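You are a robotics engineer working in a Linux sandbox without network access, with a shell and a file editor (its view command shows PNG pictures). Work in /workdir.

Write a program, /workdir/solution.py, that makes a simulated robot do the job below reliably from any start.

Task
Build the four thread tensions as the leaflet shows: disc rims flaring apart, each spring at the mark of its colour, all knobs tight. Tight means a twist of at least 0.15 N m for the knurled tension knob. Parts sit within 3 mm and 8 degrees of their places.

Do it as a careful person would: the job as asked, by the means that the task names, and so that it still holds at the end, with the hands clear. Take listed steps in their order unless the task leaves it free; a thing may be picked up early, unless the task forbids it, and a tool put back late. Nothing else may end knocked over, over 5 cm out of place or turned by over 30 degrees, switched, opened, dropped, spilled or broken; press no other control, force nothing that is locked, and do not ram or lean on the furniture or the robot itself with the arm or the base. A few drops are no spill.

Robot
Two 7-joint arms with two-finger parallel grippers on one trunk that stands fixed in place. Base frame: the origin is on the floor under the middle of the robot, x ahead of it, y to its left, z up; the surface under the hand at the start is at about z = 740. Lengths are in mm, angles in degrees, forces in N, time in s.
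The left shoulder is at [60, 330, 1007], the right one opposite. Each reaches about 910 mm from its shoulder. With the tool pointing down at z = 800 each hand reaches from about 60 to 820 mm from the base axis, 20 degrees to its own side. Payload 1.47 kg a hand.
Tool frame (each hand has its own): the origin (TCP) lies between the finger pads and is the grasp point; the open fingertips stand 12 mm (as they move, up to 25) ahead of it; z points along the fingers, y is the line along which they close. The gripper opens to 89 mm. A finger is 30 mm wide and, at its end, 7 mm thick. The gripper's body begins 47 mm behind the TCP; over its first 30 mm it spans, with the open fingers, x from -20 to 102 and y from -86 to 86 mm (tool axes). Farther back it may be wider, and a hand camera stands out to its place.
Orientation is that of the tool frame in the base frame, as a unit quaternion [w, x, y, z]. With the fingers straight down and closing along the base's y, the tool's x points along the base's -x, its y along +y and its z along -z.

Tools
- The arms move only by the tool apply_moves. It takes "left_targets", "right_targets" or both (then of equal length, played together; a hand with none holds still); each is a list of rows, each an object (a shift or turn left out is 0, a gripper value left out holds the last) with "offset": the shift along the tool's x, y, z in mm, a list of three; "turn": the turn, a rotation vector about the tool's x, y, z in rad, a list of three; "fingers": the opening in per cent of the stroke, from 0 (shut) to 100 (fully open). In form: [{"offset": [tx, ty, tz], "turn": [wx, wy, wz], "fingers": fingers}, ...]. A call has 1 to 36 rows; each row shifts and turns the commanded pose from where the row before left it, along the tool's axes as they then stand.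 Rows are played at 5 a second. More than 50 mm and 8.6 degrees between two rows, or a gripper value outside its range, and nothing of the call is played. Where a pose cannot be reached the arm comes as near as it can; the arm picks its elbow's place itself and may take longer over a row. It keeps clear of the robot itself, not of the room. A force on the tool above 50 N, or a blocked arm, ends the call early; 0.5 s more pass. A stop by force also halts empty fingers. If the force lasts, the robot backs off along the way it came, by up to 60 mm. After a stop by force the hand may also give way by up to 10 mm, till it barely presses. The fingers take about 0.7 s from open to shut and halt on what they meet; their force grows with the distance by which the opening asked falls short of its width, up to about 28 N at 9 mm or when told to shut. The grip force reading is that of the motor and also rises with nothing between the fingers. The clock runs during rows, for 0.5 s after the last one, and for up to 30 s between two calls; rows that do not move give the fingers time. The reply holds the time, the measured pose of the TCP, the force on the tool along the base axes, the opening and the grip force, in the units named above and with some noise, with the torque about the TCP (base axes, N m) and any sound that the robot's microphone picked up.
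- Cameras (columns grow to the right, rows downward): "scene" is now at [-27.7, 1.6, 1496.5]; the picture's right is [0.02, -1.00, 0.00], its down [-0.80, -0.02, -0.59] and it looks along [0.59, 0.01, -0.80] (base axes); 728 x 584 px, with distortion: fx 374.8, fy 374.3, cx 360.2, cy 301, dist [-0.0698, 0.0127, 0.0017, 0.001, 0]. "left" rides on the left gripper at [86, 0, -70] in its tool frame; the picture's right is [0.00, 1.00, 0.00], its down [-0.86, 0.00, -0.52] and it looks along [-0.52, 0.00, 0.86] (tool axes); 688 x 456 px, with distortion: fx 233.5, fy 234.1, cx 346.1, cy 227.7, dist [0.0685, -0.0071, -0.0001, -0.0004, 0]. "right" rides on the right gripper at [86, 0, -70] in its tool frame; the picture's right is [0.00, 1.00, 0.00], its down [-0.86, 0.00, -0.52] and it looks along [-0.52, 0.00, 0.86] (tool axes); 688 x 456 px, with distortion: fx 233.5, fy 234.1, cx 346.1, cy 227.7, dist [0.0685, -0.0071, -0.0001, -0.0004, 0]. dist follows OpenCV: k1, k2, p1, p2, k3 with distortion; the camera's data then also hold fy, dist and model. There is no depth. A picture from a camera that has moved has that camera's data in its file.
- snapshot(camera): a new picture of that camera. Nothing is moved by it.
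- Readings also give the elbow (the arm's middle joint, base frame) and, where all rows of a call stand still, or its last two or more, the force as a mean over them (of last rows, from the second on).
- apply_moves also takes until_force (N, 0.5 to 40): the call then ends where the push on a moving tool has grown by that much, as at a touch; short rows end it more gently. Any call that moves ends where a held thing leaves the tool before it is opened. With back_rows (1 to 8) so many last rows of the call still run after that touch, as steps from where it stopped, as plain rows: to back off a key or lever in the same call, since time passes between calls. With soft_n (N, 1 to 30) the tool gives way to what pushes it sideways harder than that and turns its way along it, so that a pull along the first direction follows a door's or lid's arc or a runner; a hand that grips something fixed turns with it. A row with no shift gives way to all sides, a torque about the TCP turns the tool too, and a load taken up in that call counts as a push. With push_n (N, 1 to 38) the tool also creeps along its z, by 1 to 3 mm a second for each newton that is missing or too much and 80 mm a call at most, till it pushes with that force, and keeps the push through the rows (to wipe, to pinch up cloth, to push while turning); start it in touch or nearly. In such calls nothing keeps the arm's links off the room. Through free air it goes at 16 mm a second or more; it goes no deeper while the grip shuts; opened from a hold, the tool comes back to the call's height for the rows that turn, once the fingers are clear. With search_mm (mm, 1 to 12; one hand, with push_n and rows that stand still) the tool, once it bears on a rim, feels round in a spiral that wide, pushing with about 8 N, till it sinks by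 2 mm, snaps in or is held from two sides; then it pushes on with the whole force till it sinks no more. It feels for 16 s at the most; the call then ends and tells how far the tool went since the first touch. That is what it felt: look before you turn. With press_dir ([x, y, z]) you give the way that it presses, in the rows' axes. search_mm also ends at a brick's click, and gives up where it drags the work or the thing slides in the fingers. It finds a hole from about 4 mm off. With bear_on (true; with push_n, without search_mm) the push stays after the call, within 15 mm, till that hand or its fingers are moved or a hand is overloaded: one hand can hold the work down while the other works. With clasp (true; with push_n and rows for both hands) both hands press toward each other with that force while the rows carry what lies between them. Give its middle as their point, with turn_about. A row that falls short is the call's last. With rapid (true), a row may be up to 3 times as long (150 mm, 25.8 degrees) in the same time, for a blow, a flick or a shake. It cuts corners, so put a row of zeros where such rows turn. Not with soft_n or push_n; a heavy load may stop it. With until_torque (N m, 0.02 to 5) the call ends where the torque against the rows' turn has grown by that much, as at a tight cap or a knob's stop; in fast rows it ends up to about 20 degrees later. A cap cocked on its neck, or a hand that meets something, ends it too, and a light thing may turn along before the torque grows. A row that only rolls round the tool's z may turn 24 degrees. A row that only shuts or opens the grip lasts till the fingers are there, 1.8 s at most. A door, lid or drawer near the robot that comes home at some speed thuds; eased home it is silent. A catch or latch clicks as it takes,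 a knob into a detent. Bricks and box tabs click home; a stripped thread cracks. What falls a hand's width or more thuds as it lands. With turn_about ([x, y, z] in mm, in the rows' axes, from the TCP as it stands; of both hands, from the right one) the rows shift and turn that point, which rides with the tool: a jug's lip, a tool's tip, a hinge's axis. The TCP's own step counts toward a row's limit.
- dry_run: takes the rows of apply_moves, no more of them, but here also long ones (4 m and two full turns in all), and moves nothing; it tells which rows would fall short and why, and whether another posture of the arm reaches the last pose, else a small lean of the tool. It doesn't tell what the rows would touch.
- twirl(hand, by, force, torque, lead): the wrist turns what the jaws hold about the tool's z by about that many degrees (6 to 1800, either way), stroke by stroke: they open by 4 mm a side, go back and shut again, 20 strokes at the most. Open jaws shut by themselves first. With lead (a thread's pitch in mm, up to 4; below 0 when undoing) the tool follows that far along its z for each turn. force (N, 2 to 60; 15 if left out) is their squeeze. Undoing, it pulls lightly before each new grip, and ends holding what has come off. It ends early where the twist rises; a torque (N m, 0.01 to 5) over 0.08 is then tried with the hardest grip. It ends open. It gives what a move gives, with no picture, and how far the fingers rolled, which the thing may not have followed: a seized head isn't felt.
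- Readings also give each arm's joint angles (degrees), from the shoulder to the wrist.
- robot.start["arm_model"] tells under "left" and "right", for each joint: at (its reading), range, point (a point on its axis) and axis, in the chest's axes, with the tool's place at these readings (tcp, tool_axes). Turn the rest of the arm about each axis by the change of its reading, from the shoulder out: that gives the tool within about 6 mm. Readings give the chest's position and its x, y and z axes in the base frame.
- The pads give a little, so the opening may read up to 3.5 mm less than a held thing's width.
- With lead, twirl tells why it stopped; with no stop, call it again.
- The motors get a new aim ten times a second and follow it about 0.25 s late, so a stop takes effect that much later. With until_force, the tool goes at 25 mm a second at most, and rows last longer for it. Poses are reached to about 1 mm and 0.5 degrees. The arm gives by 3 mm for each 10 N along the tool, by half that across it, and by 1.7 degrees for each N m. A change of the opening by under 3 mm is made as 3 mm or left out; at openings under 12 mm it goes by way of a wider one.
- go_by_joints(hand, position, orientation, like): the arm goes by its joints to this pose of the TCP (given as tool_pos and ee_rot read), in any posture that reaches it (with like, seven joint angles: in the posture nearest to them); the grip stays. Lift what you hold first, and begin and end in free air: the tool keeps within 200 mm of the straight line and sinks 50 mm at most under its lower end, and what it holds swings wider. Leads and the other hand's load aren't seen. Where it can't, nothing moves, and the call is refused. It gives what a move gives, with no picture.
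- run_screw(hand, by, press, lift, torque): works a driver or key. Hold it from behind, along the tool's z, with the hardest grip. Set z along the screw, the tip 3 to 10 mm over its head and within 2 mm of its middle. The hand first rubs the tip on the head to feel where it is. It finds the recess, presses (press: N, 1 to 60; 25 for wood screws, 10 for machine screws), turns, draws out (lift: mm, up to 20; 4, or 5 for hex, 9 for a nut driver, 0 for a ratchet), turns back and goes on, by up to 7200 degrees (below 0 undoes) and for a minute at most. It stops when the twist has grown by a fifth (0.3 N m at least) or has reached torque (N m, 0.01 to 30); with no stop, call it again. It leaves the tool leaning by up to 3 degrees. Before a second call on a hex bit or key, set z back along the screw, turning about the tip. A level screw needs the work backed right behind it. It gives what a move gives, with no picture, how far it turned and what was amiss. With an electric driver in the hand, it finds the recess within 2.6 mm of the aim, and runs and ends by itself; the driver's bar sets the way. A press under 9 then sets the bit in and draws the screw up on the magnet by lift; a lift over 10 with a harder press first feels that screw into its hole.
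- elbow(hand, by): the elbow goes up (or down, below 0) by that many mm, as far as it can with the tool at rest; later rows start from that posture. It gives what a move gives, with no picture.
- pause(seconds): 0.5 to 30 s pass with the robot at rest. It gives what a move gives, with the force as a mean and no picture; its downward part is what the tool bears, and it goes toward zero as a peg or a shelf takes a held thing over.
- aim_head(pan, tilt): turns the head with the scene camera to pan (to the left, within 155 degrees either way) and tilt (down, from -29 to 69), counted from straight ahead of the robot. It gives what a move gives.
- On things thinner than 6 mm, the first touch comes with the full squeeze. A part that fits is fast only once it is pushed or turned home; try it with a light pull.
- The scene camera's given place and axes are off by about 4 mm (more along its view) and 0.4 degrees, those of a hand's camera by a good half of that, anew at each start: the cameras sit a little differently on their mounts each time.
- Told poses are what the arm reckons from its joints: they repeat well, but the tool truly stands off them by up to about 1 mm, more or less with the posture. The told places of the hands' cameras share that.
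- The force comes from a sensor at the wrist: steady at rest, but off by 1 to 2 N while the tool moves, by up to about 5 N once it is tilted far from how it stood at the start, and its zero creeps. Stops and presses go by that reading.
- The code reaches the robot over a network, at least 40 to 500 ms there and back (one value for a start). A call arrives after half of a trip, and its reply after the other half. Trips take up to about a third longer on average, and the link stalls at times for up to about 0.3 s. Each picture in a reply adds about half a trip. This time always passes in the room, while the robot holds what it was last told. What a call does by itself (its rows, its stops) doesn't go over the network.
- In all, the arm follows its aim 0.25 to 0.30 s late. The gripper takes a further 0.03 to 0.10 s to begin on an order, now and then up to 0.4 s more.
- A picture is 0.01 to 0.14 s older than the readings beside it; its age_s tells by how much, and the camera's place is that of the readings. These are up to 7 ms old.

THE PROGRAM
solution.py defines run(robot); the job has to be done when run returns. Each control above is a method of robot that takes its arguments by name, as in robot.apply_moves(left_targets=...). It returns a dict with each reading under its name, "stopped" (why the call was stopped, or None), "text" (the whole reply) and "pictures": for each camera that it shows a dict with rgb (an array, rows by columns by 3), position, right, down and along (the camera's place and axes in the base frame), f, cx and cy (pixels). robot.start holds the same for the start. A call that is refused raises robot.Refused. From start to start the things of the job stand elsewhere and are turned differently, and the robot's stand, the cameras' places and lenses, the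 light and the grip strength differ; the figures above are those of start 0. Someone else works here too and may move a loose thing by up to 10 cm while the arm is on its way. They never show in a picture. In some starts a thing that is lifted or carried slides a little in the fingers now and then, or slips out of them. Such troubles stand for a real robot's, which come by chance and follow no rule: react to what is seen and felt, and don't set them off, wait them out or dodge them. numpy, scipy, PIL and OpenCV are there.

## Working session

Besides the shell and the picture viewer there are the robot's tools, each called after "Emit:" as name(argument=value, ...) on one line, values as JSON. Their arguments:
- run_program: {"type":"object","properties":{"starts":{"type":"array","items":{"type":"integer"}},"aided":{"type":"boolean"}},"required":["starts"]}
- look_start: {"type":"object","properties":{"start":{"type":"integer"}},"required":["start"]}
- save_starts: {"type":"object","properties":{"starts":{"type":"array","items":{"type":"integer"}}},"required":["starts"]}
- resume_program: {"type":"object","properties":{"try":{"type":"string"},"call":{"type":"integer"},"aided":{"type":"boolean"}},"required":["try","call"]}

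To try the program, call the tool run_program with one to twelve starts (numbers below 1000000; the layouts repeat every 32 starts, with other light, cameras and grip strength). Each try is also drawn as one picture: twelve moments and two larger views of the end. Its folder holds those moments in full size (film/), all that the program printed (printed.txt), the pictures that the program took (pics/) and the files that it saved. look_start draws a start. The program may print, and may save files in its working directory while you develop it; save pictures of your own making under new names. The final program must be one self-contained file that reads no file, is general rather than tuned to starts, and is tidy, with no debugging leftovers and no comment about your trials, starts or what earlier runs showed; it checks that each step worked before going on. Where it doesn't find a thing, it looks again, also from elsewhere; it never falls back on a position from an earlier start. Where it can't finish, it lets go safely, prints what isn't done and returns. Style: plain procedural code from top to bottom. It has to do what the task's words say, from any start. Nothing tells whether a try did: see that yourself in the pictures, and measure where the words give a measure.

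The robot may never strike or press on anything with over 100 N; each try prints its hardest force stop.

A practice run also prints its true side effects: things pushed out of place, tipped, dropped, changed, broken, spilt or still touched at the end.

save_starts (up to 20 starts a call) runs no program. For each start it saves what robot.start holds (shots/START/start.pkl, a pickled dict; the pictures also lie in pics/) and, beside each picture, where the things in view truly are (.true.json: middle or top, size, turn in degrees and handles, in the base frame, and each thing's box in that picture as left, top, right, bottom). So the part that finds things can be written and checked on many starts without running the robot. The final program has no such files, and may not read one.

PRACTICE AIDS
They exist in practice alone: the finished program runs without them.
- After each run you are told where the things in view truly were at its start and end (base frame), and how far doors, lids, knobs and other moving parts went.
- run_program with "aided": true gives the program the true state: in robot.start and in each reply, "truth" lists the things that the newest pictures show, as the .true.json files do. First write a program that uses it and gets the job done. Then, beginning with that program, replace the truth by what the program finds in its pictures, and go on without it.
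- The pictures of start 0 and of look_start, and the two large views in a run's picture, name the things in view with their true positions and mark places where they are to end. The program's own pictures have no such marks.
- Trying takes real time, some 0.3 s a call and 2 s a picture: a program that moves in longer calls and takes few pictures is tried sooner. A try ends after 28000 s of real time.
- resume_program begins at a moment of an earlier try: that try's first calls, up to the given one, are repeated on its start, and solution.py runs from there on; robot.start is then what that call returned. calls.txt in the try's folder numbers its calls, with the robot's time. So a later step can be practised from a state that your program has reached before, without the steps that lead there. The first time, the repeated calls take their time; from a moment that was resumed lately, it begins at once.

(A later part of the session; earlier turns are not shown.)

Emit:
run_program(starts=[1000,1001,1002,1003,1004,1005,1006,1007,1008,1009,1010,1011], aided=false)

```text
start 1000: the program ran to its end; ended at 1712 s after 663 calls; force stops 0; side effects: none; picture: runs/026_start1000/film.png
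truly, at the start (base frame, mm): spacer bush middle [722.0, 227.0, 748.0], turned -76.0 degrees; steel tension disc middle [655.0, 65.0, 778.0], turned -86.0 degrees; brass tension disc middle [719.0, 69.0, 778.0], turned -86.0 degrees; tension spring middle [710.0, 186.0, 752.0], turned 151.0 degrees; spacer bush middle [494.0, 215.0, 748.0], turned 107.0 degrees; steel tension disc middle [660.0, 1.0, 778.0], turned -86.0 degrees; brass tension disc middle [724.0, 6.0, 778.0], turned -86.0 degrees; tension spring middle [561.0, 190.0, 752.0], turned -60.0 degrees; spacer bush middle [421.0, -2.0, 748.0], turned 92.0 degrees; steel tension disc middle [665.0, -63.0, 778.0], turned -86.0 degrees; brass tension disc middle [729.0, -58.0, 778.0], turned -86.0 degrees; tension spring middle [612.0, 283.0, 752.0], turned 140.0 degrees; spacer bush middle [459.0, 45.0, 748.0], turned -11.0 degrees; steel tension disc middle [670.0, -127.0, 778.0], turned -86.0 degrees; brass tension disc middle [734.0, -122.0, 778.0], turned -86.0 degrees; tension spring middle [488.0, 174.0, 752.0], turned -95.0 degrees
truly, at the end (base frame, mm): steel tension disc middle [540.0, -98.0, 776.0], turned -81.0 degrees; brass tension disc middle [540.0, 87.0, 780.0], turned -55.0 degrees; tension spring middle [540.0, 87.0, 794.0], turned 153.0 degrees; steel tension disc middle [540.0, 88.0, 776.0], turned -83.0 degrees; brass tension disc middle [540.0, -98.0, 780.0], turned -52.0 degrees; tension spring middle [540.0, 26.0, 794.0], turned -34.0 degrees; steel tension disc middle [540.0, -36.0, 776.0], turned -50.0 degrees; brass tension disc middle [540.0, -36.0, 780.0], turned -103.0 degrees; tension spring middle [541.0, -37.0, 794.0], turned 123.0 degrees; spacer bush middle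 [540.0, 88.0, 766.0], turned -16.0 degrees; steel tension disc middle [540.0, 26.0, 776.0], turned -31.0 degrees; brass tension disc middle [540.0, 26.0, 780.0], turned -78.0 degrees; tension spring middle [540.0, -98.0, 794.0], turned -137.0 degrees; knurled tension knob middle [540.0, 88.0, 816.0], turned -46.0 degrees; knurled tension knob middle [540.0, 26.0, 816.0], turned -73.0 degrees; knurled tension knob middle [540.0, -36.0, 816.0], turned -128.0 degrees
All four tensions are built.

start 1001: the program ran to its end; ended at 1957 s after 684 calls; force stops 0; side effects: none; picture: runs/026_start1001/film.png
truly, at the start (base frame, mm): spacer bush middle [709.0, 257.0, 748.0], turned -106.0 degrees; steel tension disc middle [633.0, -21.0, 778.0], turned -87.0 degrees; brass tension disc middle [697.0, -18.0, 778.0], turned -87.0 degrees; tension spring middle [630.0, 114.0, 752.0], turned -118.0 degrees; spacer bush middle [448.0, -37.0, 748.0], turned -42.0 degrees; steel tension disc middle [636.0, -85.0, 778.0], turned -87.0 degrees; brass tension disc middle [700.0, -82.0, 778.0], turned -87.0 degrees; tension spring middle [513.0, 157.0, 752.0], turned -45.0 degrees; spacer bush middle [577.0, 122.0, 748.0], turned -50.0 degrees; steel tension disc middle [638.0, -149.0, 778.0], turned -87.0 degrees; brass tension disc middle [702.0, -146.0, 778.0], turned -87.0 degrees; tension spring middle [645.0, 196.0, 752.0], turned -128.0 degrees; spacer bush middle [785.0, 198.0, 748.0], turned 133.0 degrees; steel tension disc middle [641.0, -213.0, 778.0], turned -87.0 degrees; brass tension disc middle [705.0, -210.0, 778.0], turned -87.0 degrees; tension spring middle [686.0, 103.0, 752.0], turned 146.0 degrees
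truly, at the end (base frame, mm): spacer bush middle [540.0, -198.0, 766.0], turned -122.0 degrees; steel tension disc middle [540.0, -12.0, 776.0], turned -91.0 degrees; brass tension disc middle [540.0, -136.0, 780.0], turned -41.0 degrees; tension spring middle [541.0, -12.0, 794.0], turned -136.0 degrees; spacer bush middle [540.0, -12.0, 766.0], turned -33.0 degrees; steel tension disc middle [540.0, -135.0, 776.0], turned -57.0 degrees; brass tension disc middle [540.0, -198.0, 780.0], turned -91.0 degrees; tension spring middle [541.0, -73.0, 794.0], turned -80.0 degrees; steel tension disc middle [540.0, -74.0, 776.0], turned -42.0 degrees; brass tension disc middle [540.0, -12.0, 780.0], turned -79.0 degrees; tension spring middle [540.0, -135.0, 794.0], turned 157.0 degrees; steel tension disc middle [540.0, -198.0, 776.0], turned -56.0 degrees; brass tension disc middle [540.0, -74.0, 780.0], turned -88.0 degrees; tension spring middle [540.0, -198.0, 794.0], turned 108.0 degrees; knurled tension knob middle [540.0, -136.0, 816.0], turned -5.0 degrees; knurled tension knob middle [540.0, -198.0, 816.0], turned 9.0 degrees
All four tensions are built.

start 1002: the program ran to its end; ended at 2066 s after 745 calls; force stops 0; side effects: none; picture: runs/026_start1002/film.png
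truly, at the start (base frame, mm): spacer bush middle [677.0, 212.0, 748.0], turned -87.0 degrees; steel tension disc middle [671.0, 91.0, 778.0], turned -95.0 degrees; brass tension disc middle [735.0, 86.0, 778.0], turned -95.0 degrees; tension spring middle [679.0, 262.0, 752.0], turned -41.0 degrees; spacer bush middle [417.0, -99.0, 748.0], turned 89.0 degrees; steel tension disc middle [666.0, 27.0, 778.0], turned -95.0 degrees; brass tension disc middle [730.0, 22.0, 778.0], turned -95.0 degrees; tension spring middle [658.0, 158.0, 752.0], turned 91.0 degrees; spacer bush middle [629.0, 275.0, 748.0], turned 39.0 degrees; steel tension disc middle [661.0, -36.0, 778.0], turned -95.0 degrees; brass tension disc middle [725.0, -42.0, 778.0], turned -95.0 degrees; tension spring middle [733.0, 305.0, 752.0], turned 166.0 degrees; spacer bush middle [612.0, 190.0, 748.0], turned -131.0 degrees; steel tension disc middle [656.0, -100.0, 778.0], turned -95.0 degrees; brass tension disc middle [719.0, -105.0, 778.0], turned -95.0 degrees; tension spring middle [713.0, 210.0, 752.0], turned 52.0 degrees
truly, at the end (base frame, mm): spacer bush middle [540.0, -98.0, 766.0], turned -101.0 degrees; steel tension disc middle [540.0, 89.0, 776.0], turned -104.0 degrees; brass tension disc middle [540.0, 89.0, 780.0], turned -92.0 degrees; tension spring middle [539.0, 88.0, 794.0], turned -46.0 degrees; spacer bush middle [540.0, 88.0, 766.0], turned 102.0 degrees; steel tension disc middle [540.0, 27.0, 776.0], turned -71.0 degrees; brass tension disc middle [540.0, -36.0, 780.0], turned -64.0 degrees; tension spring middle [540.0, 26.0, 794.0], turned 136.0 degrees; spacer bush middle [540.0, -36.0, 766.0], turned 8.0 degrees; steel tension disc middle [540.0, -36.0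, 776.0], turned -59.0 degrees; brass tension disc middle [540.0, -98.0, 780.0], turned -100.0 degrees; tension spring middle [540.0, -36.0, 794.0], turned 146.0 degrees; spacer bush middle [540.0, 26.0, 766.0], turned -119.0 degrees; steel tension disc middle [540.0, -98.0, 776.0], turned -80.0 degrees; brass tension disc middle [540.0, 26.0, 780.0], turned -107.0 degrees; tension spring middle [540.0, -98.0, 794.0], turned 135.0 degrees
The spring part is not in the fingers; looking for it.
All four tensions are built.

start 1003: the program ran to its end; ended at 1763 s after 653 calls; force stops 0; side effects: none; picture: runs/026_start1003/film.png
truly, at the start (base frame, mm): spacer bush middle [341.0, 31.0, 748.0], turned -26.0 degrees; steel tension disc middle [700.0, -71.0, 778.0], turned -95.0 degrees; brass tension disc middle [764.0, -76.0, 778.0], turned -95.0 degrees; tension spring middle [721.0, 15.0, 752.0], turned 29.0 degrees; spacer bush middle [728.0, 223.0, 748.0], turned -172.0 degrees; steel tension disc middle [695.0, -135.0, 778.0], turned -95.0 degrees; brass tension disc middle [759.0, -140.0, 778.0], turned -95.0 degrees; tension spring middle [696.0, 114.0, 752.0], turned 152.0 degrees; spacer bush middle [648.0, 25.0, 748.0], turned 55.0 degrees; steel tension disc middle [689.0, -199.0, 778.0], turned -95.0 degrees; brass tension disc middle [753.0, -204.0, 778.0], turned -95.0 degrees; tension spring middle [834.0, 159.0, 752.0], turned -170.0 degrees; spacer bush middle [774.0, -6.0, 748.0], turned -170.0 degrees; steel tension disc middle [684.0, -262.0, 778.0], turned -95.0 degrees; brass tension disc middle [748.0, -268.0, 778.0], turned -95.0 degrees; tension spring middle [592.0, 106.0, 752.0], turned 137.0 degrees
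truly, at the end (base frame, mm): steel tension disc middle [590.0, -62.0, 776.0], turned -76.0 degrees; brass tension disc middle [591.0, -248.0, 780.0], turned -108.0 degrees; tension spring middle [591.0, -61.0, 794.0], turned 13.0 degrees; steel tension disc middle [590.0, -247.0, 776.0], turned -56.0 degrees; brass tension disc middle [590.0, -186.0, 780.0], turned -94.0 degrees; tension spring middle [591.0, -124.0, 794.0], turned 154.0 degrees; spacer bush middle [590.0, -62.0, 766.0], turned 44.0 degrees; steel tension disc middle [590.0, -124.0, 776.0], turned -58.0 degrees; brass tension disc middle [590.0, -124.0, 780.0], turned -76.0 degrees; tension spring middle [590.0, -186.0, 794.0], turned 173.0 degrees; steel tension disc middle [590.0, -186.0, 776.0], turned -41.0 degrees; brass tension disc middle [590.0, -62.0, 780.0], turned -90.0 degrees; tension spring middle [591.0, -247.0, 794.0], turned 109.0 degrees; knurled tension knob middle [590.0, -62.0, 816.0], turned 33.0 degrees; knurled tension knob middle [590.0, -186.0, 816.0], turned -128.0 degrees; knurled tension knob middle [590.0, -248.0, 816.0], turned 19.0 degrees
The spring part is not in the fingers; looking for it.
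All four tensions are built.

start 1004: the program ran to its end; ended at 2124 s after 873 calls; force stops 0; side effects: none; picture: runs/026_start1004/film.png
truly, at the start (base frame, mm): spacer bush middle [507.0, 242.0, 748.0], turned -2.0 degrees; steel tension disc middle [670.0, 139.0, 778.0], turned -92.0 degrees; brass tension disc middle [734.0, 137.0, 778.0], turned -92.0 degrees; tension spring middle [563.0, 280.0, 752.0], turned -161.0 degrees; spacer bush middle [603.0, 60.0, 748.0], turned 55.0 degrees; steel tension disc middle [668.0, 75.0, 778.0], turned -92.0 degrees; brass tension disc middle [732.0, 73.0, 778.0], turned -92.0 degrees; tension spring middle [682.0, 230.0, 752.0], turned -86.0 degrees; spacer bush middle [438.0, 374.0, 748.0], turned 83.0 degrees; steel tension disc middle [665.0, 11.0, 778.0], turned -92.0 degrees; brass tension disc middle [729.0, 9.0, 778.0], turned -92.0 degrees; tension spring middle [680.0, 410.0, 752.0], turned 147.0 degrees; spacer bush middle [425.0, 128.0, 748.0], turned -9.0 degrees; steel tension disc middle [663.0, -53.0, 778.0], turned -92.0 degrees; brass tension disc middle [727.0, -55.0, 778.0], turned -92.0 degrees; tension spring middle [426.0, 247.0, 752.0], turned 96.0 degrees
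truly, at the end (base frame, mm): spacer bush middle [540.0, 138.0, 766.0], turned -24.0 degrees; steel tension disc middle [540.0, 138.0, 776.0], turned -98.0 degrees; brass tension disc middle [540.0, 14.0, 780.0], turned -69.0 degrees; tension spring middle [540.0, 137.0, 794.0], turned -162.0 degrees; steel tension disc middle [540.0, 14.0, 776.0], turned -73.0 degrees; brass tension disc middle [540.0, 138.0, 780.0], turned -80.0 degrees; tension spring middle [540.0, 77.0, 794.0], turned 40.0 degrees; steel tension disc middle [540.0, -48.0, 776.0], turned -79.0 degrees; brass tension disc middle [540.0, -48.0, 780.0], turned -111.0 degrees; tension spring middle [540.0, 14.0, 794.0], turned 123.0 degrees; steel tension disc middle [540.0, 76.0, 776.0], turned -65.0 degrees; brass tension disc middle [540.0, 76.0, 780.0], turned -106.0 degrees; tension spring middle [540.0, -48.0, 794.0], turned 52.0 degrees; knurled tension knob middle [540.0, 138.0, 816.0], turned -86.0 degrees; knurled tension knob middle [540.0, 76.0, 816.0], turned 99.0 degrees; knurled tension knob middle [540.0, -48.0, 816.0], turned -160.0 degrees
The bush part is not in the fingers; looking for it.
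The spring part is not in the fingers; looking for it.
All four tensions are built.

start 1005: the program ran to its end; ended at 1766 s after 685 calls; force stops 0; side effects: none; picture: runs/026_start1005/film.png
truly, at the start (base frame, mm): spacer bush middle [530.0, 169.0, 748.0], turned 155.0 degrees; steel tension disc middle [704.0, -17.0, 778.0], turned -90.0 degrees; brass tension disc middle [768.0, -17.0, 778.0], turned -90.0 degrees; tension spring middle [614.0, 213.0, 752.0], turned 107.0 degrees; spacer bush middle [488.0, 194.0, 748.0], turned 130.0 degrees; steel tension disc middle [705.0, -81.0, 778.0], turned -90.0 degrees; brass tension disc middle [769.0, -81.0, 778.0], turned -90.0 degrees; tension spring middle [751.0, 62.0, 752.0], turned -9.0 degrees; spacer bush middle [497.0, 10.0, 748.0], turned 56.0 degrees; steel tension disc middle [705.0, -145.0, 778.0], turned -90.0 degrees; brass tension disc middle [769.0, -145.0, 778.0], turned -90.0 degrees; tension spring middle [783.0, 133.0, 752.0], turned -140.0 degrees; spacer bush middle [496.0, 111.0, 748.0], turned 9.0 degrees; steel tension disc middle [706.0, -209.0, 778.0], turned -90.0 degrees; brass tension disc middle [770.0, -209.0, 778.0], turned -90.0 degrees; tension spring middle [575.0, 131.0, 752.0], turned -64.0 degrees
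truly, at the end (base frame, mm): spacer bush middle [590.0, -86.0, 766.0], turned 130.0 degrees; steel tension disc middle [590.0, 38.0, 776.0], turned -87.0 degrees; brass tension disc middle [590.0, -148.0, 780.0], turned -98.0 degrees; tension spring middle [590.0, 38.0, 794.0], turned 108.0 degrees; spacer bush middle [590.0, -148.0, 766.0], turned 105.0 degrees; steel tension disc middle [590.0, -24.0, 776.0], turned -52.0 degrees; brass tension disc middle [590.0, -86.0, 780.0], turned -98.0 degrees; tension spring middle [591.0, -24.0, 794.0], turned 8.0 degrees; spacer bush middle [590.0, 38.0, 766.0], turned 65.0 degrees; steel tension disc middle [590.0, -147.0, 776.0], turned -56.0 degrees; brass tension disc middle [590.0, -24.0, 780.0], turned -84.0 degrees; tension spring middle [590.0, -86.0, 794.0], turned -148.0 degrees; spacer bush middle [590.0, -24.0, 766.0], turned 32.0 degrees; steel tension disc middle [590.0, -86.0, 776.0], turned -48.0 degrees; brass tension disc middle [590.0, 38.0, 780.0], turned -54.0 degrees; tension spring middle [590.0, -148.0, 794.0], turned -96.0 degrees
The spring part is not in the fingers; looking for it.
All four tensions are built.

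start 1006: the program ran to its end; ended at 1800 s after 690 calls; force stops 0; side effects: none; picture: runs/026_start1006/film.png
truly, at the start (base frame, mm): spacer bush middle [393.0, 9.0, 748.0], turned -150.0 degrees; steel tension disc middle [652.0, -80.0, 778.0], turned -86.0 degrees; brass tension disc middle [716.0, -75.0, 778.0], turned -86.0 degrees; tension spring middle [732.0, 79.0, 752.0], turned -22.0 degrees; spacer bush middle [444.0, 180.0, 748.0], turned -120.0 degrees; steel tension disc middle [657.0, -143.0, 778.0], turned -86.0 degrees; brass tension disc middle [720.0, -139.0, 778.0], turned -86.0 degrees; tension spring middle [501.0, 135.0, 752.0], turned 35.0 degrees; spacer bush middle [421.0, -119.0, 748.0], turned 162.0 degrees; steel tension disc middle [661.0, -207.0, 778.0], turned -86.0 degrees; brass tension disc middle [725.0, -203.0, 778.0], turned -86.0 degrees; tension spring middle [660.0, 147.0, 752.0], turned -105.0 degrees; spacer bush middle [632.0, 85.0, 748.0], turned -55.0 degrees; steel tension disc middle [666.0, -271.0, 778.0], turned -86.0 degrees; brass tension disc middle [730.0, -266.0, 778.0], turned -86.0 degrees; tension spring middle [516.0, 85.0, 752.0], turned 141.0 degrees
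truly, at the end (base frame, mm): spacer bush middle [540.0, -136.0, 766.0], turned -149.0 degrees; steel tension disc middle [540.0, -12.0, 776.0], turned -94.0 degrees; brass tension disc middle [540.0, -12.0, 780.0], turned -78.0 degrees; tension spring middle [541.0, -12.0, 794.0], turned -22.0 degrees; steel tension disc middle [540.0, -136.0, 776.0], turned -96.0 degrees; brass tension disc middle [540.0, -198.0, 780.0], turned -116.0 degrees; tension spring middle [540.0, -73.0, 794.0], turned 29.0 degrees; spacer bush middle [540.0, -12.0, 766.0], turned 167.0 degrees; steel tension disc middle [540.0, -74.0, 776.0], turned -41.0 degrees; brass tension disc middle [540.0, -75.0, 780.0], turned -85.0 degrees; tension spring middle [540.0, -135.0, 794.0], turned -117.0 degrees; spacer bush middle [540.0, -198.0, 766.0], turned -54.0 degrees; steel tension disc middle [540.0, -198.0, 776.0], turned -51.0 degrees; brass tension disc middle [540.0, -136.0, 780.0], turned -83.0 degrees; tension spring middle [541.0, -198.0, 794.0], turned 114.0 degrees; knurled tension knob middle [540.0, -74.0, 816.0], turned 31.0 degrees
All four tensions are built.

start 1007: the program ran to its end; ended at 1437 s after 695 calls; force stops 0; side effects: none; picture: runs/026_start1007/film.png
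truly, at the start (base frame, mm): spacer bush middle [828.0, 265.0, 748.0], turned 34.0 degrees; steel tension disc middle [661.0, 68.0, 778.0], turned -94.0 degrees; brass tension disc middle [725.0, 64.0, 778.0], turned -94.0 degrees; tension spring middle [651.0, 147.0, 752.0], turned -121.0 degrees; spacer bush middle [420.0, 213.0, 748.0], turned -47.0 degrees; steel tension disc middle [657.0, 5.0, 778.0], turned -94.0 degrees; brass tension disc middle [720.0, 0.0, 778.0], turned -94.0 degrees; tension spring middle [499.0, 201.0, 752.0], turned -77.0 degrees; spacer bush middle [379.0, 61.0, 748.0], turned -41.0 degrees; steel tension disc middle [652.0, -59.0, 778.0], turned -94.0 degrees; brass tension disc middle [716.0, -64.0, 778.0], turned -94.0 degrees; tension spring middle [699.0, 199.0, 752.0], turned -77.0 degrees; spacer bush middle [593.0, 199.0, 748.0], turned -36.0 degrees; steel tension disc middle [647.0, -123.0, 778.0], turned -94.0 degrees; brass tension disc middle [711.0, -128.0, 778.0], turned -94.0 degrees; tension spring middle [661.0, 192.0, 752.0], turned -137.0 degrees
truly, at the end (base frame, mm): spacer bush middle [828.0, 265.0, 748.0], turned 34.0 degrees; brass tension disc middle [540.0, 88.0, 780.0], turned -93.0 degrees; tension spring middle [541.0, 87.0, 794.0], turned -133.0 degrees; spacer bush middle [540.0, -35.0, 766.0], turned -33.0 degrees; steel tension disc middle [657.0, 5.0, 778.0], turned -94.0 degrees; brass tension disc middle [720.0, 0.0, 778.0], turned -94.0 degrees; tension spring middle [499.0, 201.0, 752.0], turned -77.0 degrees; spacer bush middle [540.0, 26.0, 766.0], turned -33.0 degrees; steel tension disc middle [652.0, -59.0, 778.0], turned -94.0 degrees; brass tension disc middle [716.0, -64.0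, 778.0], turned -94.0 degrees; tension spring middle [699.0, 199.0, 752.0], turned -77.0 degrees; steel tension disc middle [647.0, -123.0, 778.0], turned -94.0 degrees; brass tension disc middle [711.0, -128.0, 778.0], turned -94.0 degrees; tension spring middle [661.0, 192.0, 752.0], turned -137.0 degrees; knurled tension knob middle [540.0, 88.0, 816.0], turned 133.0 degrees; knurled tension knob middle [535.0, -263.0, 750.0], turned 124.0 degrees
Not finished: no bush for the blue stud is to be found within reach.
Stud 2 from the left still lacks: steel, brass, spring, knob.
Stud 3 from the left still lacks: steel, brass, spring, knob.
Stud 4 from the left still lacks: bush, steel, brass, spring, knob.

start 1008: the program ran to its end; ended at 1877 s after 651 calls; force stops 0; side effects: none; picture: runs/026_start1008/film.png
truly, at the start (base frame, mm): spacer bush middle [666.0, -15.0, 748.0], turned 74.0 degrees; steel tension disc middle [713.0, -96.0, 778.0], turned -97.0 degrees; brass tension disc middle [777.0, -104.0, 778.0], turned -97.0 degrees; tension spring middle [706.0, 63.0, 752.0], turned 143.0 degrees; spacer bush middle [673.0, 157.0, 748.0], turned -120.0 degrees; steel tension disc middle [705.0, -160.0, 778.0], turned -97.0 degrees; brass tension disc middle [769.0, -168.0, 778.0], turned -97.0 degrees; tension spring middle [657.0, 50.0, 752.0], turned -156.0 degrees; spacer bush middle [635.0, 96.0, 748.0], turned 178.0 degrees; steel tension disc middle [697.0, -223.0, 778.0], turned -97.0 degrees; brass tension disc middle [760.0, -231.0, 778.0], turned -97.0 degrees; tension spring middle [776.0, 215.0, 752.0], turned -14.0 degrees; spacer bush middle [769.0, 15.0, 748.0], turned -127.0 degrees; steel tension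 disc middle [689.0, -287.0, 778.0], turned -97.0 degrees; brass tension disc middle [752.0, -295.0, 778.0], turned -97.0 degrees; tension spring middle [678.0, 114.0, 752.0], turned 118.0 degrees
truly, at the end (base frame, mm): steel tension disc middle [590.0, -62.0, 776.0], turned -79.0 degrees; brass tension disc middle [590.0, -248.0, 780.0], turned -107.0 degrees; tension spring middle [590.0, -61.0, 794.0], turned 125.0 degrees; steel tension disc middle [590.0, -247.0, 776.0], turned -56.0 degrees; brass tension disc middle [590.0, -186.0, 780.0], turned -94.0 degrees; tension spring middle [591.0, -123.0, 794.0], turned 176.0 degrees; spacer bush middle [590.0, -62.0, 766.0], turned 124.0 degrees; steel tension disc middle [590.0, -186.0, 776.0], turned -38.0 degrees; brass tension disc middle [590.0, -124.0, 780.0], turned -78.0 degrees; tension spring middle [590.0, -185.0, 794.0], turned -36.0 degrees; steel tension disc middle [590.0, -124.0, 776.0], turned -60.0 degrees; brass tension disc middle [590.0, -62.0, 780.0], turned -79.0 degrees; tension spring middle [591.0, -248.0, 794.0], turned 90.0 degrees; knurled tension knob middle [590.0, -248.0, 816.0], turned -53.0 degrees; knurled tension knob middle [590.0, -62.0, 816.0], turned 40.0 degrees; knurled tension knob middle [590.0, -186.0, 816.0], turned -38.0 degrees
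All four tensions are built.

start 1009: the program ran to its end; ended at 1779 s after 654 calls; force stops 0; side effects: none; picture: runs/026_start1009/film.png
truly, at the start (base frame, mm): spacer bush middle [375.0, 5.0, 748.0], turned -53.0 degrees; steel tension disc middle [670.0, 80.0, 778.0], turned -95.0 degrees; brass tension disc middle [734.0, 74.0, 778.0], turned -95.0 degrees; tension spring middle [655.0, 247.0, 752.0], turned 116.0 degrees; spacer bush middle [407.0, -91.0, 748.0], turned 119.0 degrees; steel tension disc middle [664.0, 16.0, 778.0], turned -95.0 degrees; brass tension disc middle [728.0, 10.0, 778.0], turned -95.0 degrees; tension spring middle [598.0, 251.0, 752.0], turned -88.0 degrees; spacer bush middle [536.0, 215.0, 748.0], turned -153.0 degrees; steel tension disc middle [658.0, -47.0, 778.0], turned -95.0 degrees; brass tension disc middle [722.0, -53.0, 778.0], turned -95.0 degrees; tension spring middle [701.0, 283.0, 752.0], turned -8.0 degrees; spacer bush middle [447.0, -3.0, 748.0], turned 137.0 degrees; steel tension disc middle [652.0, -111.0, 778.0], turned -95.0 degrees; brass tension disc middle [716.0, -117.0, 778.0], turned -95.0 degrees; tension spring middle [541.0, 277.0, 752.0], turned 47.0 degrees
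truly, at the end (base frame, mm): steel tension disc middle [540.0, 88.0, 776.0], turned -102.0 degrees; brass tension disc middle [540.0, 88.0, 780.0], turned -94.0 degrees; tension spring middle [541.0, 89.0, 794.0], turned 112.0 degrees; spacer bush middle [540.0, 88.0, 766.0], turned 125.0 degrees; steel tension disc middle [540.0, -36.0, 776.0], turned -60.0 degrees; brass tension disc middle [540.0, -36.0, 780.0], turned -61.0 degrees; tension spring middle [540.0, 27.0, 794.0], turned -82.0 degrees; steel tension disc middle [540.0, -98.0, 776.0], turned -73.0 degrees; brass tension disc middle [540.0, -98.0, 780.0], turned -117.0 degrees; tension spring middle [541.0, -36.0, 794.0], turned -30.0 degrees; spacer bush middle [540.0, 26.0, 766.0], turned 148.0 degrees; steel tension disc middle [540.0, 26.0, 776.0], turned -63.0 degrees; brass tension disc middle [540.0, 26.0, 780.0], turned -109.0 degrees; tension spring middle [540.0, -97.0, 794.0], turned 28.0 degrees; knurled tension knob middle [540.0, 88.0, 816.0], turned -39.0 degrees; knurled tension knob middle [540.0, -36.0, 816.0], turned -61.0 degrees
All four tensions are built.

start 1010: the program ran to its end; ended at 1768 s after 664 calls; force stops 0; side effects: none; picture: runs/026_start1010/film.png
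truly, at the start (base frame, mm): spacer bush middle [462.0, -170.0, 748.0], turned -132.0 degrees; steel tension disc middle [697.0, 14.0, 778.0], turned -91.0 degrees; brass tension disc middle [761.0, 13.0, 778.0], turned -91.0 degrees; tension spring middle [683.0, 254.0, 752.0], turned 127.0 degrees; spacer bush middle [447.0, 165.0, 748.0], turned -162.0 degrees; steel tension disc middle [696.0, -50.0, 778.0], turned -91.0 degrees; brass tension disc middle [760.0, -51.0, 778.0], turned -91.0 degrees; tension spring middle [767.0, 81.0, 752.0], turned 146.0 degrees; spacer bush middle [745.0, 278.0, 748.0], turned -56.0 degrees; steel tension disc middle [695.0, -114.0, 778.0], turned -91.0 degrees; brass tension disc middle [759.0, -115.0, 778.0], turned -91.0 degrees; tension spring middle [843.0, 228.0, 752.0], turned 146.0 degrees; spacer bush middle [583.0, 207.0, 748.0], turned 76.0 degrees; steel tension disc middle [694.0, -178.0, 778.0], turned -91.0 degrees; brass tension disc middle [758.0, -179.0, 778.0], turned -91.0 degrees; tension spring middle [688.0, 146.0, 752.0], turned 70.0 degrees
truly, at the end (base frame, mm): spacer bush middle [590.0, 38.0, 766.0], turned -124.0 degrees; steel tension disc middle [590.0, 38.0, 776.0], turned -92.0 degrees; brass tension disc middle [590.0, 38.0, 780.0], turned -80.0 degrees; tension spring middle [590.0, 38.0, 794.0], turned 120.0 degrees; spacer bush middle [590.0, -24.0, 766.0], turned -148.0 degrees; steel tension disc middle [590.0, -148.0, 776.0], turned -75.0 degrees; brass tension disc middle [590.0, -148.0, 780.0], turned -124.0 degrees; tension spring middle [590.0, -25.0, 794.0], turned 163.0 degrees; steel tension disc middle [590.0, -86.0, 776.0], turned -51.0 degrees; brass tension disc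 middle [590.0, -24.0, 780.0], turned -91.0 degrees; tension spring middle [589.0, -86.0, 794.0], turned 120.0 degrees; steel tension disc middle [590.0, -24.0, 776.0], turned -37.0 degrees; brass tension disc middle [590.0, -85.0, 780.0], turned -89.0 degrees; tension spring middle [590.0, -149.0, 794.0], turned 58.0 degrees; knurled tension knob middle [590.0, -24.0, 816.0], turned 161.0 degrees; knurled tension knob middle [590.0, 38.0, 816.0], turned 139.0 degrees
All four tensions are built.

start 1011: the program ran to its end; ended at 2226 s after 848 calls; force stops 0; side effects: none; picture: runs/026_start1011/film.png
truly, at the start (base frame, mm): spacer bush middle [708.0, 98.0, 748.0], turned 128.0 degrees; steel tension disc middle [636.0, 30.0, 778.0], turned -87.0 degrees; brass tension disc middle [700.0, 32.0, 778.0], turned -87.0 degrees; tension spring middle [627.0, 133.0, 752.0], turned 150.0 degrees; spacer bush middle [465.0, -120.0, 748.0], turned 51.0 degrees; steel tension disc middle [639.0, -34.0, 778.0], turned -87.0 degrees; brass tension disc middle [703.0, -32.0, 778.0], turned -87.0 degrees; tension spring middle [599.0, 176.0, 752.0], turned -6.0 degrees; spacer bush middle [295.0, 34.0, 748.0], turned 149.0 degrees; steel tension disc middle [642.0, -98.0, 778.0], turned -87.0 degrees; brass tension disc middle [705.0, -95.0, 778.0], turned -87.0 degrees; tension spring middle [715.0, 158.0, 752.0], turned -50.0 degrees; spacer bush middle [640.0, 249.0, 748.0], turned -3.0 degrees; steel tension disc middle [644.0, -162.0, 778.0], turned -87.0 degrees; brass tension disc middle [708.0, -159.0, 778.0], turned -87.0 degrees; tension spring middle [514.0, 178.0, 752.0], turned 61.0 degrees
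truly, at the end (base frame, mm): spacer bush middle [540.0, -86.0, 766.0], turned 146.0 degrees; steel tension disc middle [540.0, 38.0, 776.0], turned -89.0 degrees; brass tension disc middle [540.0, -148.0, 780.0], turned -103.0 degrees; tension spring middle [540.0, 38.0, 794.0], turned 152.0 degrees; spacer bush middle [540.0, -24.0, 766.0], turned 124.0 degrees; steel tension disc middle [540.0, -147.0, 776.0], turned -66.0 degrees; brass tension disc middle [540.0, -86.0, 780.0], turned -99.0 degrees; tension spring middle [541.0, -24.0, 794.0], turned -37.0 degrees; spacer bush middle [540.0, -148.0, 766.0], turned 69.0 degrees; steel tension disc middle [540.0, -86.0, 776.0], turned -54.0 degrees; brass tension disc middle [540.0, -24.0, 780.0], turned -83.0 degrees; tension spring middle [541.0, -86.0, 794.0], turned -60.0 degrees; spacer bush middle [540.0, 38.0, 766.0], turned -56.0 degrees; steel tension disc middle [540.0, -24.0, 776.0], turned -33.0 degrees; brass tension disc middle [540.0, 38.0, 780.0], turned -105.0 degrees; tension spring middle [541.0, -148.0, 794.0], turned 18.0 degrees
The knob part is not in the fingers; looking for it.
The knob part is not in the fingers; looking for it.
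All four tensions are built.
```

```bash
cd /workdir; ls; cat mk.sh; cat src/5_survey.py
```

```text
cal0.pkl
cal0.py
cl.pkl
crop.py
crop2.py
drops.py
ed.py
ev.py
exp1.py
exp2.py
exp3.py
fit_dev.py
geo.py
gym.py
lg.sh
lib0.py
lib1.py
log.txt
mk.sh
mont.py
new
o1.txt
o2.txt
off.py
pics
rs.py
runs
shots
sol_base.py
solution.py
src
src_bak_013
src_bak_015
src_bak_019
start0
stats.py
t1.py
t10.py
t11.py
t12.py
t13.py
t14.py
t15.py
t16.py
t17.py
t18.py
t19.py
t2.py
t20.py
t21.py
t22.py
t23.py
t24.py
t25.py
t26.py
t27.py
t3.py
t4.py
t5.py
t6.py
t7.py
t8.py
t9.py
t_survey.py
v
#!/bin/bash
cd /workdir
if [ "$1" = final ]; then cat src/[1-8]_*.py > solution.py; else cat src/[1-9]_*.py > solution.py; fi
python3 -c "import solution"


# ---------------------------------------------------------------- looking round

def panel_area(points, margin=0.0, size=PLATE):
    """Which of the points lie over the panel's base plate, or over its body."""
    panel = state['panel']['scene']
    local = (points - panel[:3]) @ turned([0, 0, panel[3]])
    return is_within(local, (size[0] - margin, size[1] + margin, -size[2] - margin, size[2] + margin))


def is_behind(pic, place, top, foot, radius):
    """Whether a column with this top, foot height and radius stands between the camera and the place."""
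    heights = np.linspace(foot, top[2], 12)[:, None]
    sight = place + (pic['eye'] - place) * (heights - place[2]) / (pic['eye'][2] - place[2])
    return apart(sight, top).min() < radius


def is_hidden(pic, part, discs=()):
    """Whether a stack on the panel or one of these discs stands between the camera and the part."""
    middle = part['place'] + UP * SIZE[layer_of(part['kind'])][1] / 2
    stacks = [np.r_[stud_top(state['panel']['scene'], index)[:2], seat_height(built)]
              for index, built in enumerate(state['built']) if built]
    return (any(is_behind(pic, middle, top, PANEL_TOP, 22) for top in stacks)
            or any(is_behind(pic, middle, disc['place'] + 4 * UP, disc['place'][2], 22) for disc in discs))


def map_leaflets(pic):
    """Maps the leaflets as slopes that rise from where the bench's grey turns to white."""
    points = grid(ROOM, TABLE, CELL)
    pixels = project(pic, points)
    value = sample(pic['value'], pixels)
    paper = (value > 1.17) & (value > 1.12 * np.roll(value, 8, axis=0)) & (sample(pic['sat'], pixels) < 0.3)
    paper &= (points[..., 0] > state['panel']['scene'][0] + 170) & ~state['rack']
    paper = cv2.morphologyEx(paper.astype(np.uint8), cv2.MORPH_CLOSE, np.ones((1, 23), np.uint8))
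    paper = cv2.morphologyEx(paper, cv2.MORPH_OPEN, np.ones((2, 45), np.uint8))
    behind = np.cumsum(np.maximum.accumulate(paper, axis=0), axis=0) * CELL
    state['leaflets'] = TABLE + np.minimum(behind * np.tan(np.radians(60)), 270)


def map_rack(pics, region):
    """Maps the wooden rack within this region."""
    points = grid(ROOM, RACK_TOP, CELL)
    pixels = [project(pic, points) for pic in pics]
    seen = sum(sample(pic['free'], at) for pic, at in zip(pics, pixels))
    wood = sum(sample(likeness(pic, 'wood'), at) for pic, at in zip(pics, pixels)) > 0.5 * seen + 0.01
    wood = cv2.morphologyEx(wood.astype(np.uint8), cv2.MORPH_OPEN, np.ones((5, 5), np.uint8))
    wood = cv2.morphologyEx(wood, cv2.MORPH_CLOSE, np.ones((25, 25), np.uint8)) > 0
    state['rack'] = np.where(is_within(points, region) & (seen > 0.5), wood, state['rack'])


def ground():
    """A map of the surfaces on which a part can rest."""
    points = grid(ROOM, TABLE, CELL)
    slabs = [state['leaflets'], RACK_TOP * state['rack'],
             PLATE_TOP * panel_area(points), PANEL_TOP * panel_area(points, size=PANEL)]
    return np.max(slabs, 0).astype(np.float32)


def map_clutter(pic):
    """Maps whatever else shows on the bench, as being about as high as a hand is wide."""
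    points = grid(ROOM, TABLE + 15, CELL)
    pixels = project(pic, points)
    odd = (sample(likeness(pic, 'bush'), pixels) > 0.6) | (sample(pic['sat'], pixels) > 0.35)
    odd &= ~panel_area(points, 10) & (widened(state['rack'].astype(np.uint8), 24) == 0)
    for part in state['parts']:
        odd &= apart(points, part['place']) > SIZE[layer_of(part['kind'])][0] / 2 + 16
    odd = cv2.morphologyEx(odd.astype(np.uint8), cv2.MORPH_OPEN, np.ones((2, 2), np.uint8))
    state['clutter'] = (TABLE + 45.0 * odd).astype(np.float32)


def loose_parts(pic, region):
    """The loose parts that the picture shows in this region, all taken to stand upright."""
    found = []
    for kind in ('knob', 'brass', 'steel', *HUES, 'bush'):
        for place, score in sightings(pic, kind, region):
            part = {'kind': kind, 'place': place, 'axis': UP, 'score': score, 'stray': False}
            discs = [other for other in found if other['kind'] in DISCS]
            if kind in DISCS:
                alone = all(apart(place, disc['place']) > 45 for disc in discs)
                likely = state['rack'][cells(place)] and score > 0.5 and alone
            else:
                likely = state['ground'][cells(place)] == TABLE and score > 0.42
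            likely = likely and not panel_area(place) and not is_hidden(pic, part, discs)
            if likely and all(apart(place, other['place']) > 22 for other in found):
                found.append(part)
    return found


def is_same(part, other):
    return part['kind'] == other['kind'] and apart(part['place'], other['place']) < 10


def find_panel():
    """Finds the panel with the head's camera, which turns to other views if need be."""
    for pan, tilt in ((0, 52), (-12, 45), (12, 58), (0, 40)):
        command('aim_head', pan=pan, tilt=tilt)
        found = find_marks(look('scene'), BENCH)
        if found:
            state['panel'] = {'scene': found[0]}
            state['colours'] = found[1]
            return
    raise Trouble('the panel with its colour marks is not to be seen')


def calibrate(hand):
    """Views the marks from several sides to learn how the hand's camera sits and where the panel is."""
    middle = state['panel']['scene'][:3]
    pairs = []
    for rolls in ((-125, -40, 40, 125), (85, 0, -85)):
        for roll in rolls:
            for tilt in range(10, 50, 5):
                axes = tool_axes(outward(hand, middle), tilt, roll)
                near = middle - axes @ [55, 0, 135]
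                near[2] = max(near[2], TRAVEL)
                far = near - axes @ [0, 0, 140]
                if max(stretch(hand, near, axes), stretch(hand, far, axes)) < WRIST_REACH - 10:
                    pairs.append([])
                    for position in (near, far) if len(pairs) % 2 else (far, near):
                        travel(hand, position, axes, gap=STROKE)
                        pairs[-1].append(look(hand))
                    break
        found = fit_mount(pairs, state['panel']['scene'], state['colours'])
        if found:
            state['mount'][hand], state['panel'][hand] = found
            return
    raise Trouble(f'the {hand} camera does not show the colour marks well enough')


def survey():
    """With the hands out of the way, notes from the head's camera what stands where."""
    for hand in list(state['working']):
        park(hand)
    pic = look('scene')
    panel = np.mean([state['panel'][hand] for hand in HANDS], 0)
    seen = find_marks(pic, around(panel, 170))
    if seen:
        state['mount']['scene'][:3] += pic['told_axes'] @ np.r_[(panel - seen[0])[:2], 0]
        pic = remounted(pic, state['mount']['scene'])
    state['panel']['scene'] = panel
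    map_rack([pic], BENCH)
    if 'leaflets' not in state:
        map_leaflets(pic)
    state['ground'] = ground()
    hidden = [part for part in state['parts'] if is_hidden(pic, part)]
    state['parts'] = hidden + [part for part in loose_parts(pic, BENCH)
                               if not any(is_same(part, other) for other in state['refuted'])]
    state['pins'] = state['pins'] or [part['place'] for part in state['parts'] if part['kind'] in DISCS]
    map_clutter(pic)


# ---------------------------------------------------------------- searching for a stray part

def views_of(place):
    """Pictures of a place from above and from several sides, taken with the nearer hand."""
    hand = 'left' if place[1] > 0 else 'right'
    body, leaflets = gripper_points(STROKE), widened(state['leaflets'].astype(np.float32), 20)
    pics = []
    for roll in (-110, 0, 110)[::1 if reading(hand, 'joint angles')[6] * SIDE[hand] < 0 else -1]:
        for tilt in (0, 12, -12, 24, -24, 36, 48):
            axes = tool_axes(outward(hand, place), tilt, roll)
            position = np.r_[place[:2], TABLE + 10] + axes[:, 2] * (TRAVEL - TABLE - 10) / axes[2, 2]
            within_reach = 230 < stretch(hand, position, axes) < WRIST_REACH - 10
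            if within_reach and clearance(leaflets, position + body @ axes.T) > 10:
                if travel(hand, position + 0.1 * UP, axes, gap=STROKE):
                    pics.append(look(hand))
                break
    return pics


def is_known(point):
    """Whether this point belongs to a part that has been noted or built in."""
    middles = [middle_of(part['kind'], part['place'], part['axis']) for part in state['parts']]
    seats = [next_seat(index) for index in range(4)]
    return (any(apart(point, middle) < 10 and abs(point[2] - middle[2]) < 16 for middle in middles)
            or any(apart(point, seat) < 10 and point[2] < seat[2] for seat in seats))


def strays(kind, near, reach):
    """What looks like parts of this kind within reach of a place and is not known yet; the likeliest first."""
    pics = views_of(near)
    if len(pics) < 2:
        return []
    map_rack(pics, around(near, 120))
    state['ground'] = ground()
    floor, support = -widened(-state['ground'], 4), widened(np.maximum(skyline(), state['clutter']), 8)
    points = [point for point in suspects(pics, kind, near, reach)
              if point[2] < support[cells(point)] + 35 and not is_known(point + 3 * UP)]
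    parts = [fit_part(pics, kind, point, floor) for point in points[:5]]
    parts = [part for part in parts if clearance(support, part['place'] + hull(kind, part['axis'])) < 12
             and not is_known(middle_of(kind, part['place'], part['axis']))]
    return sorted(parts, key=lambda part: -part['score'])


def settle(part):
    """Takes out the small errors of a fit where the part plainly stands on the ground or sits on a post."""
    middle = middle_of(part['kind'], part['place'], part['axis'])
    if abs(part['axis'][2]) > 0.985:
        part['axis'] = UP * np.sign(part['axis'][2])
    part['place'] = middle - middle_of(part['kind'], 0, part['axis'])
    points = part['place'] + hull(part['kind'], part['axis'])
    over_pin = any(apart(pin, middle) < 6 for pin in state['pins'])
    on_post = part['kind'] in DISCS and over_pin and middle[2] > RACK_SEAT - 8
    raised = points[:, 2].min() - RACK_SEAT if on_post else clearance(state['ground'], points)
    if abs(raised) < 3.5:
        part['place'] -= raised * UP


def look_for(kind, near):
    """Looks round a place for a stray part of this kind, and again from right above it. Notes and gives it."""
    for guess in strays(kind, near, 160)[:2]:
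        if guess['score'] > 0.4 * SURE[layer_of(kind)]:
            for part in strays(kind, guess['place'], 30)[:1]:
                if part['score'] > SURE[layer_of(kind)]:
                    settle(part)
                    state['parts'].append(part)
                    return part
    return None


def sweep(kind):
    """Searches the whole bench for a part of this kind, outward from the panel."""
    spots = grid((320, 700, -360, 380), TABLE, 180).reshape(-1, 3)
    for spot in spots[np.argsort(apart(spots, state['panel']['scene'][:3]))]:
        if look_for(kind, spot):
            return
```

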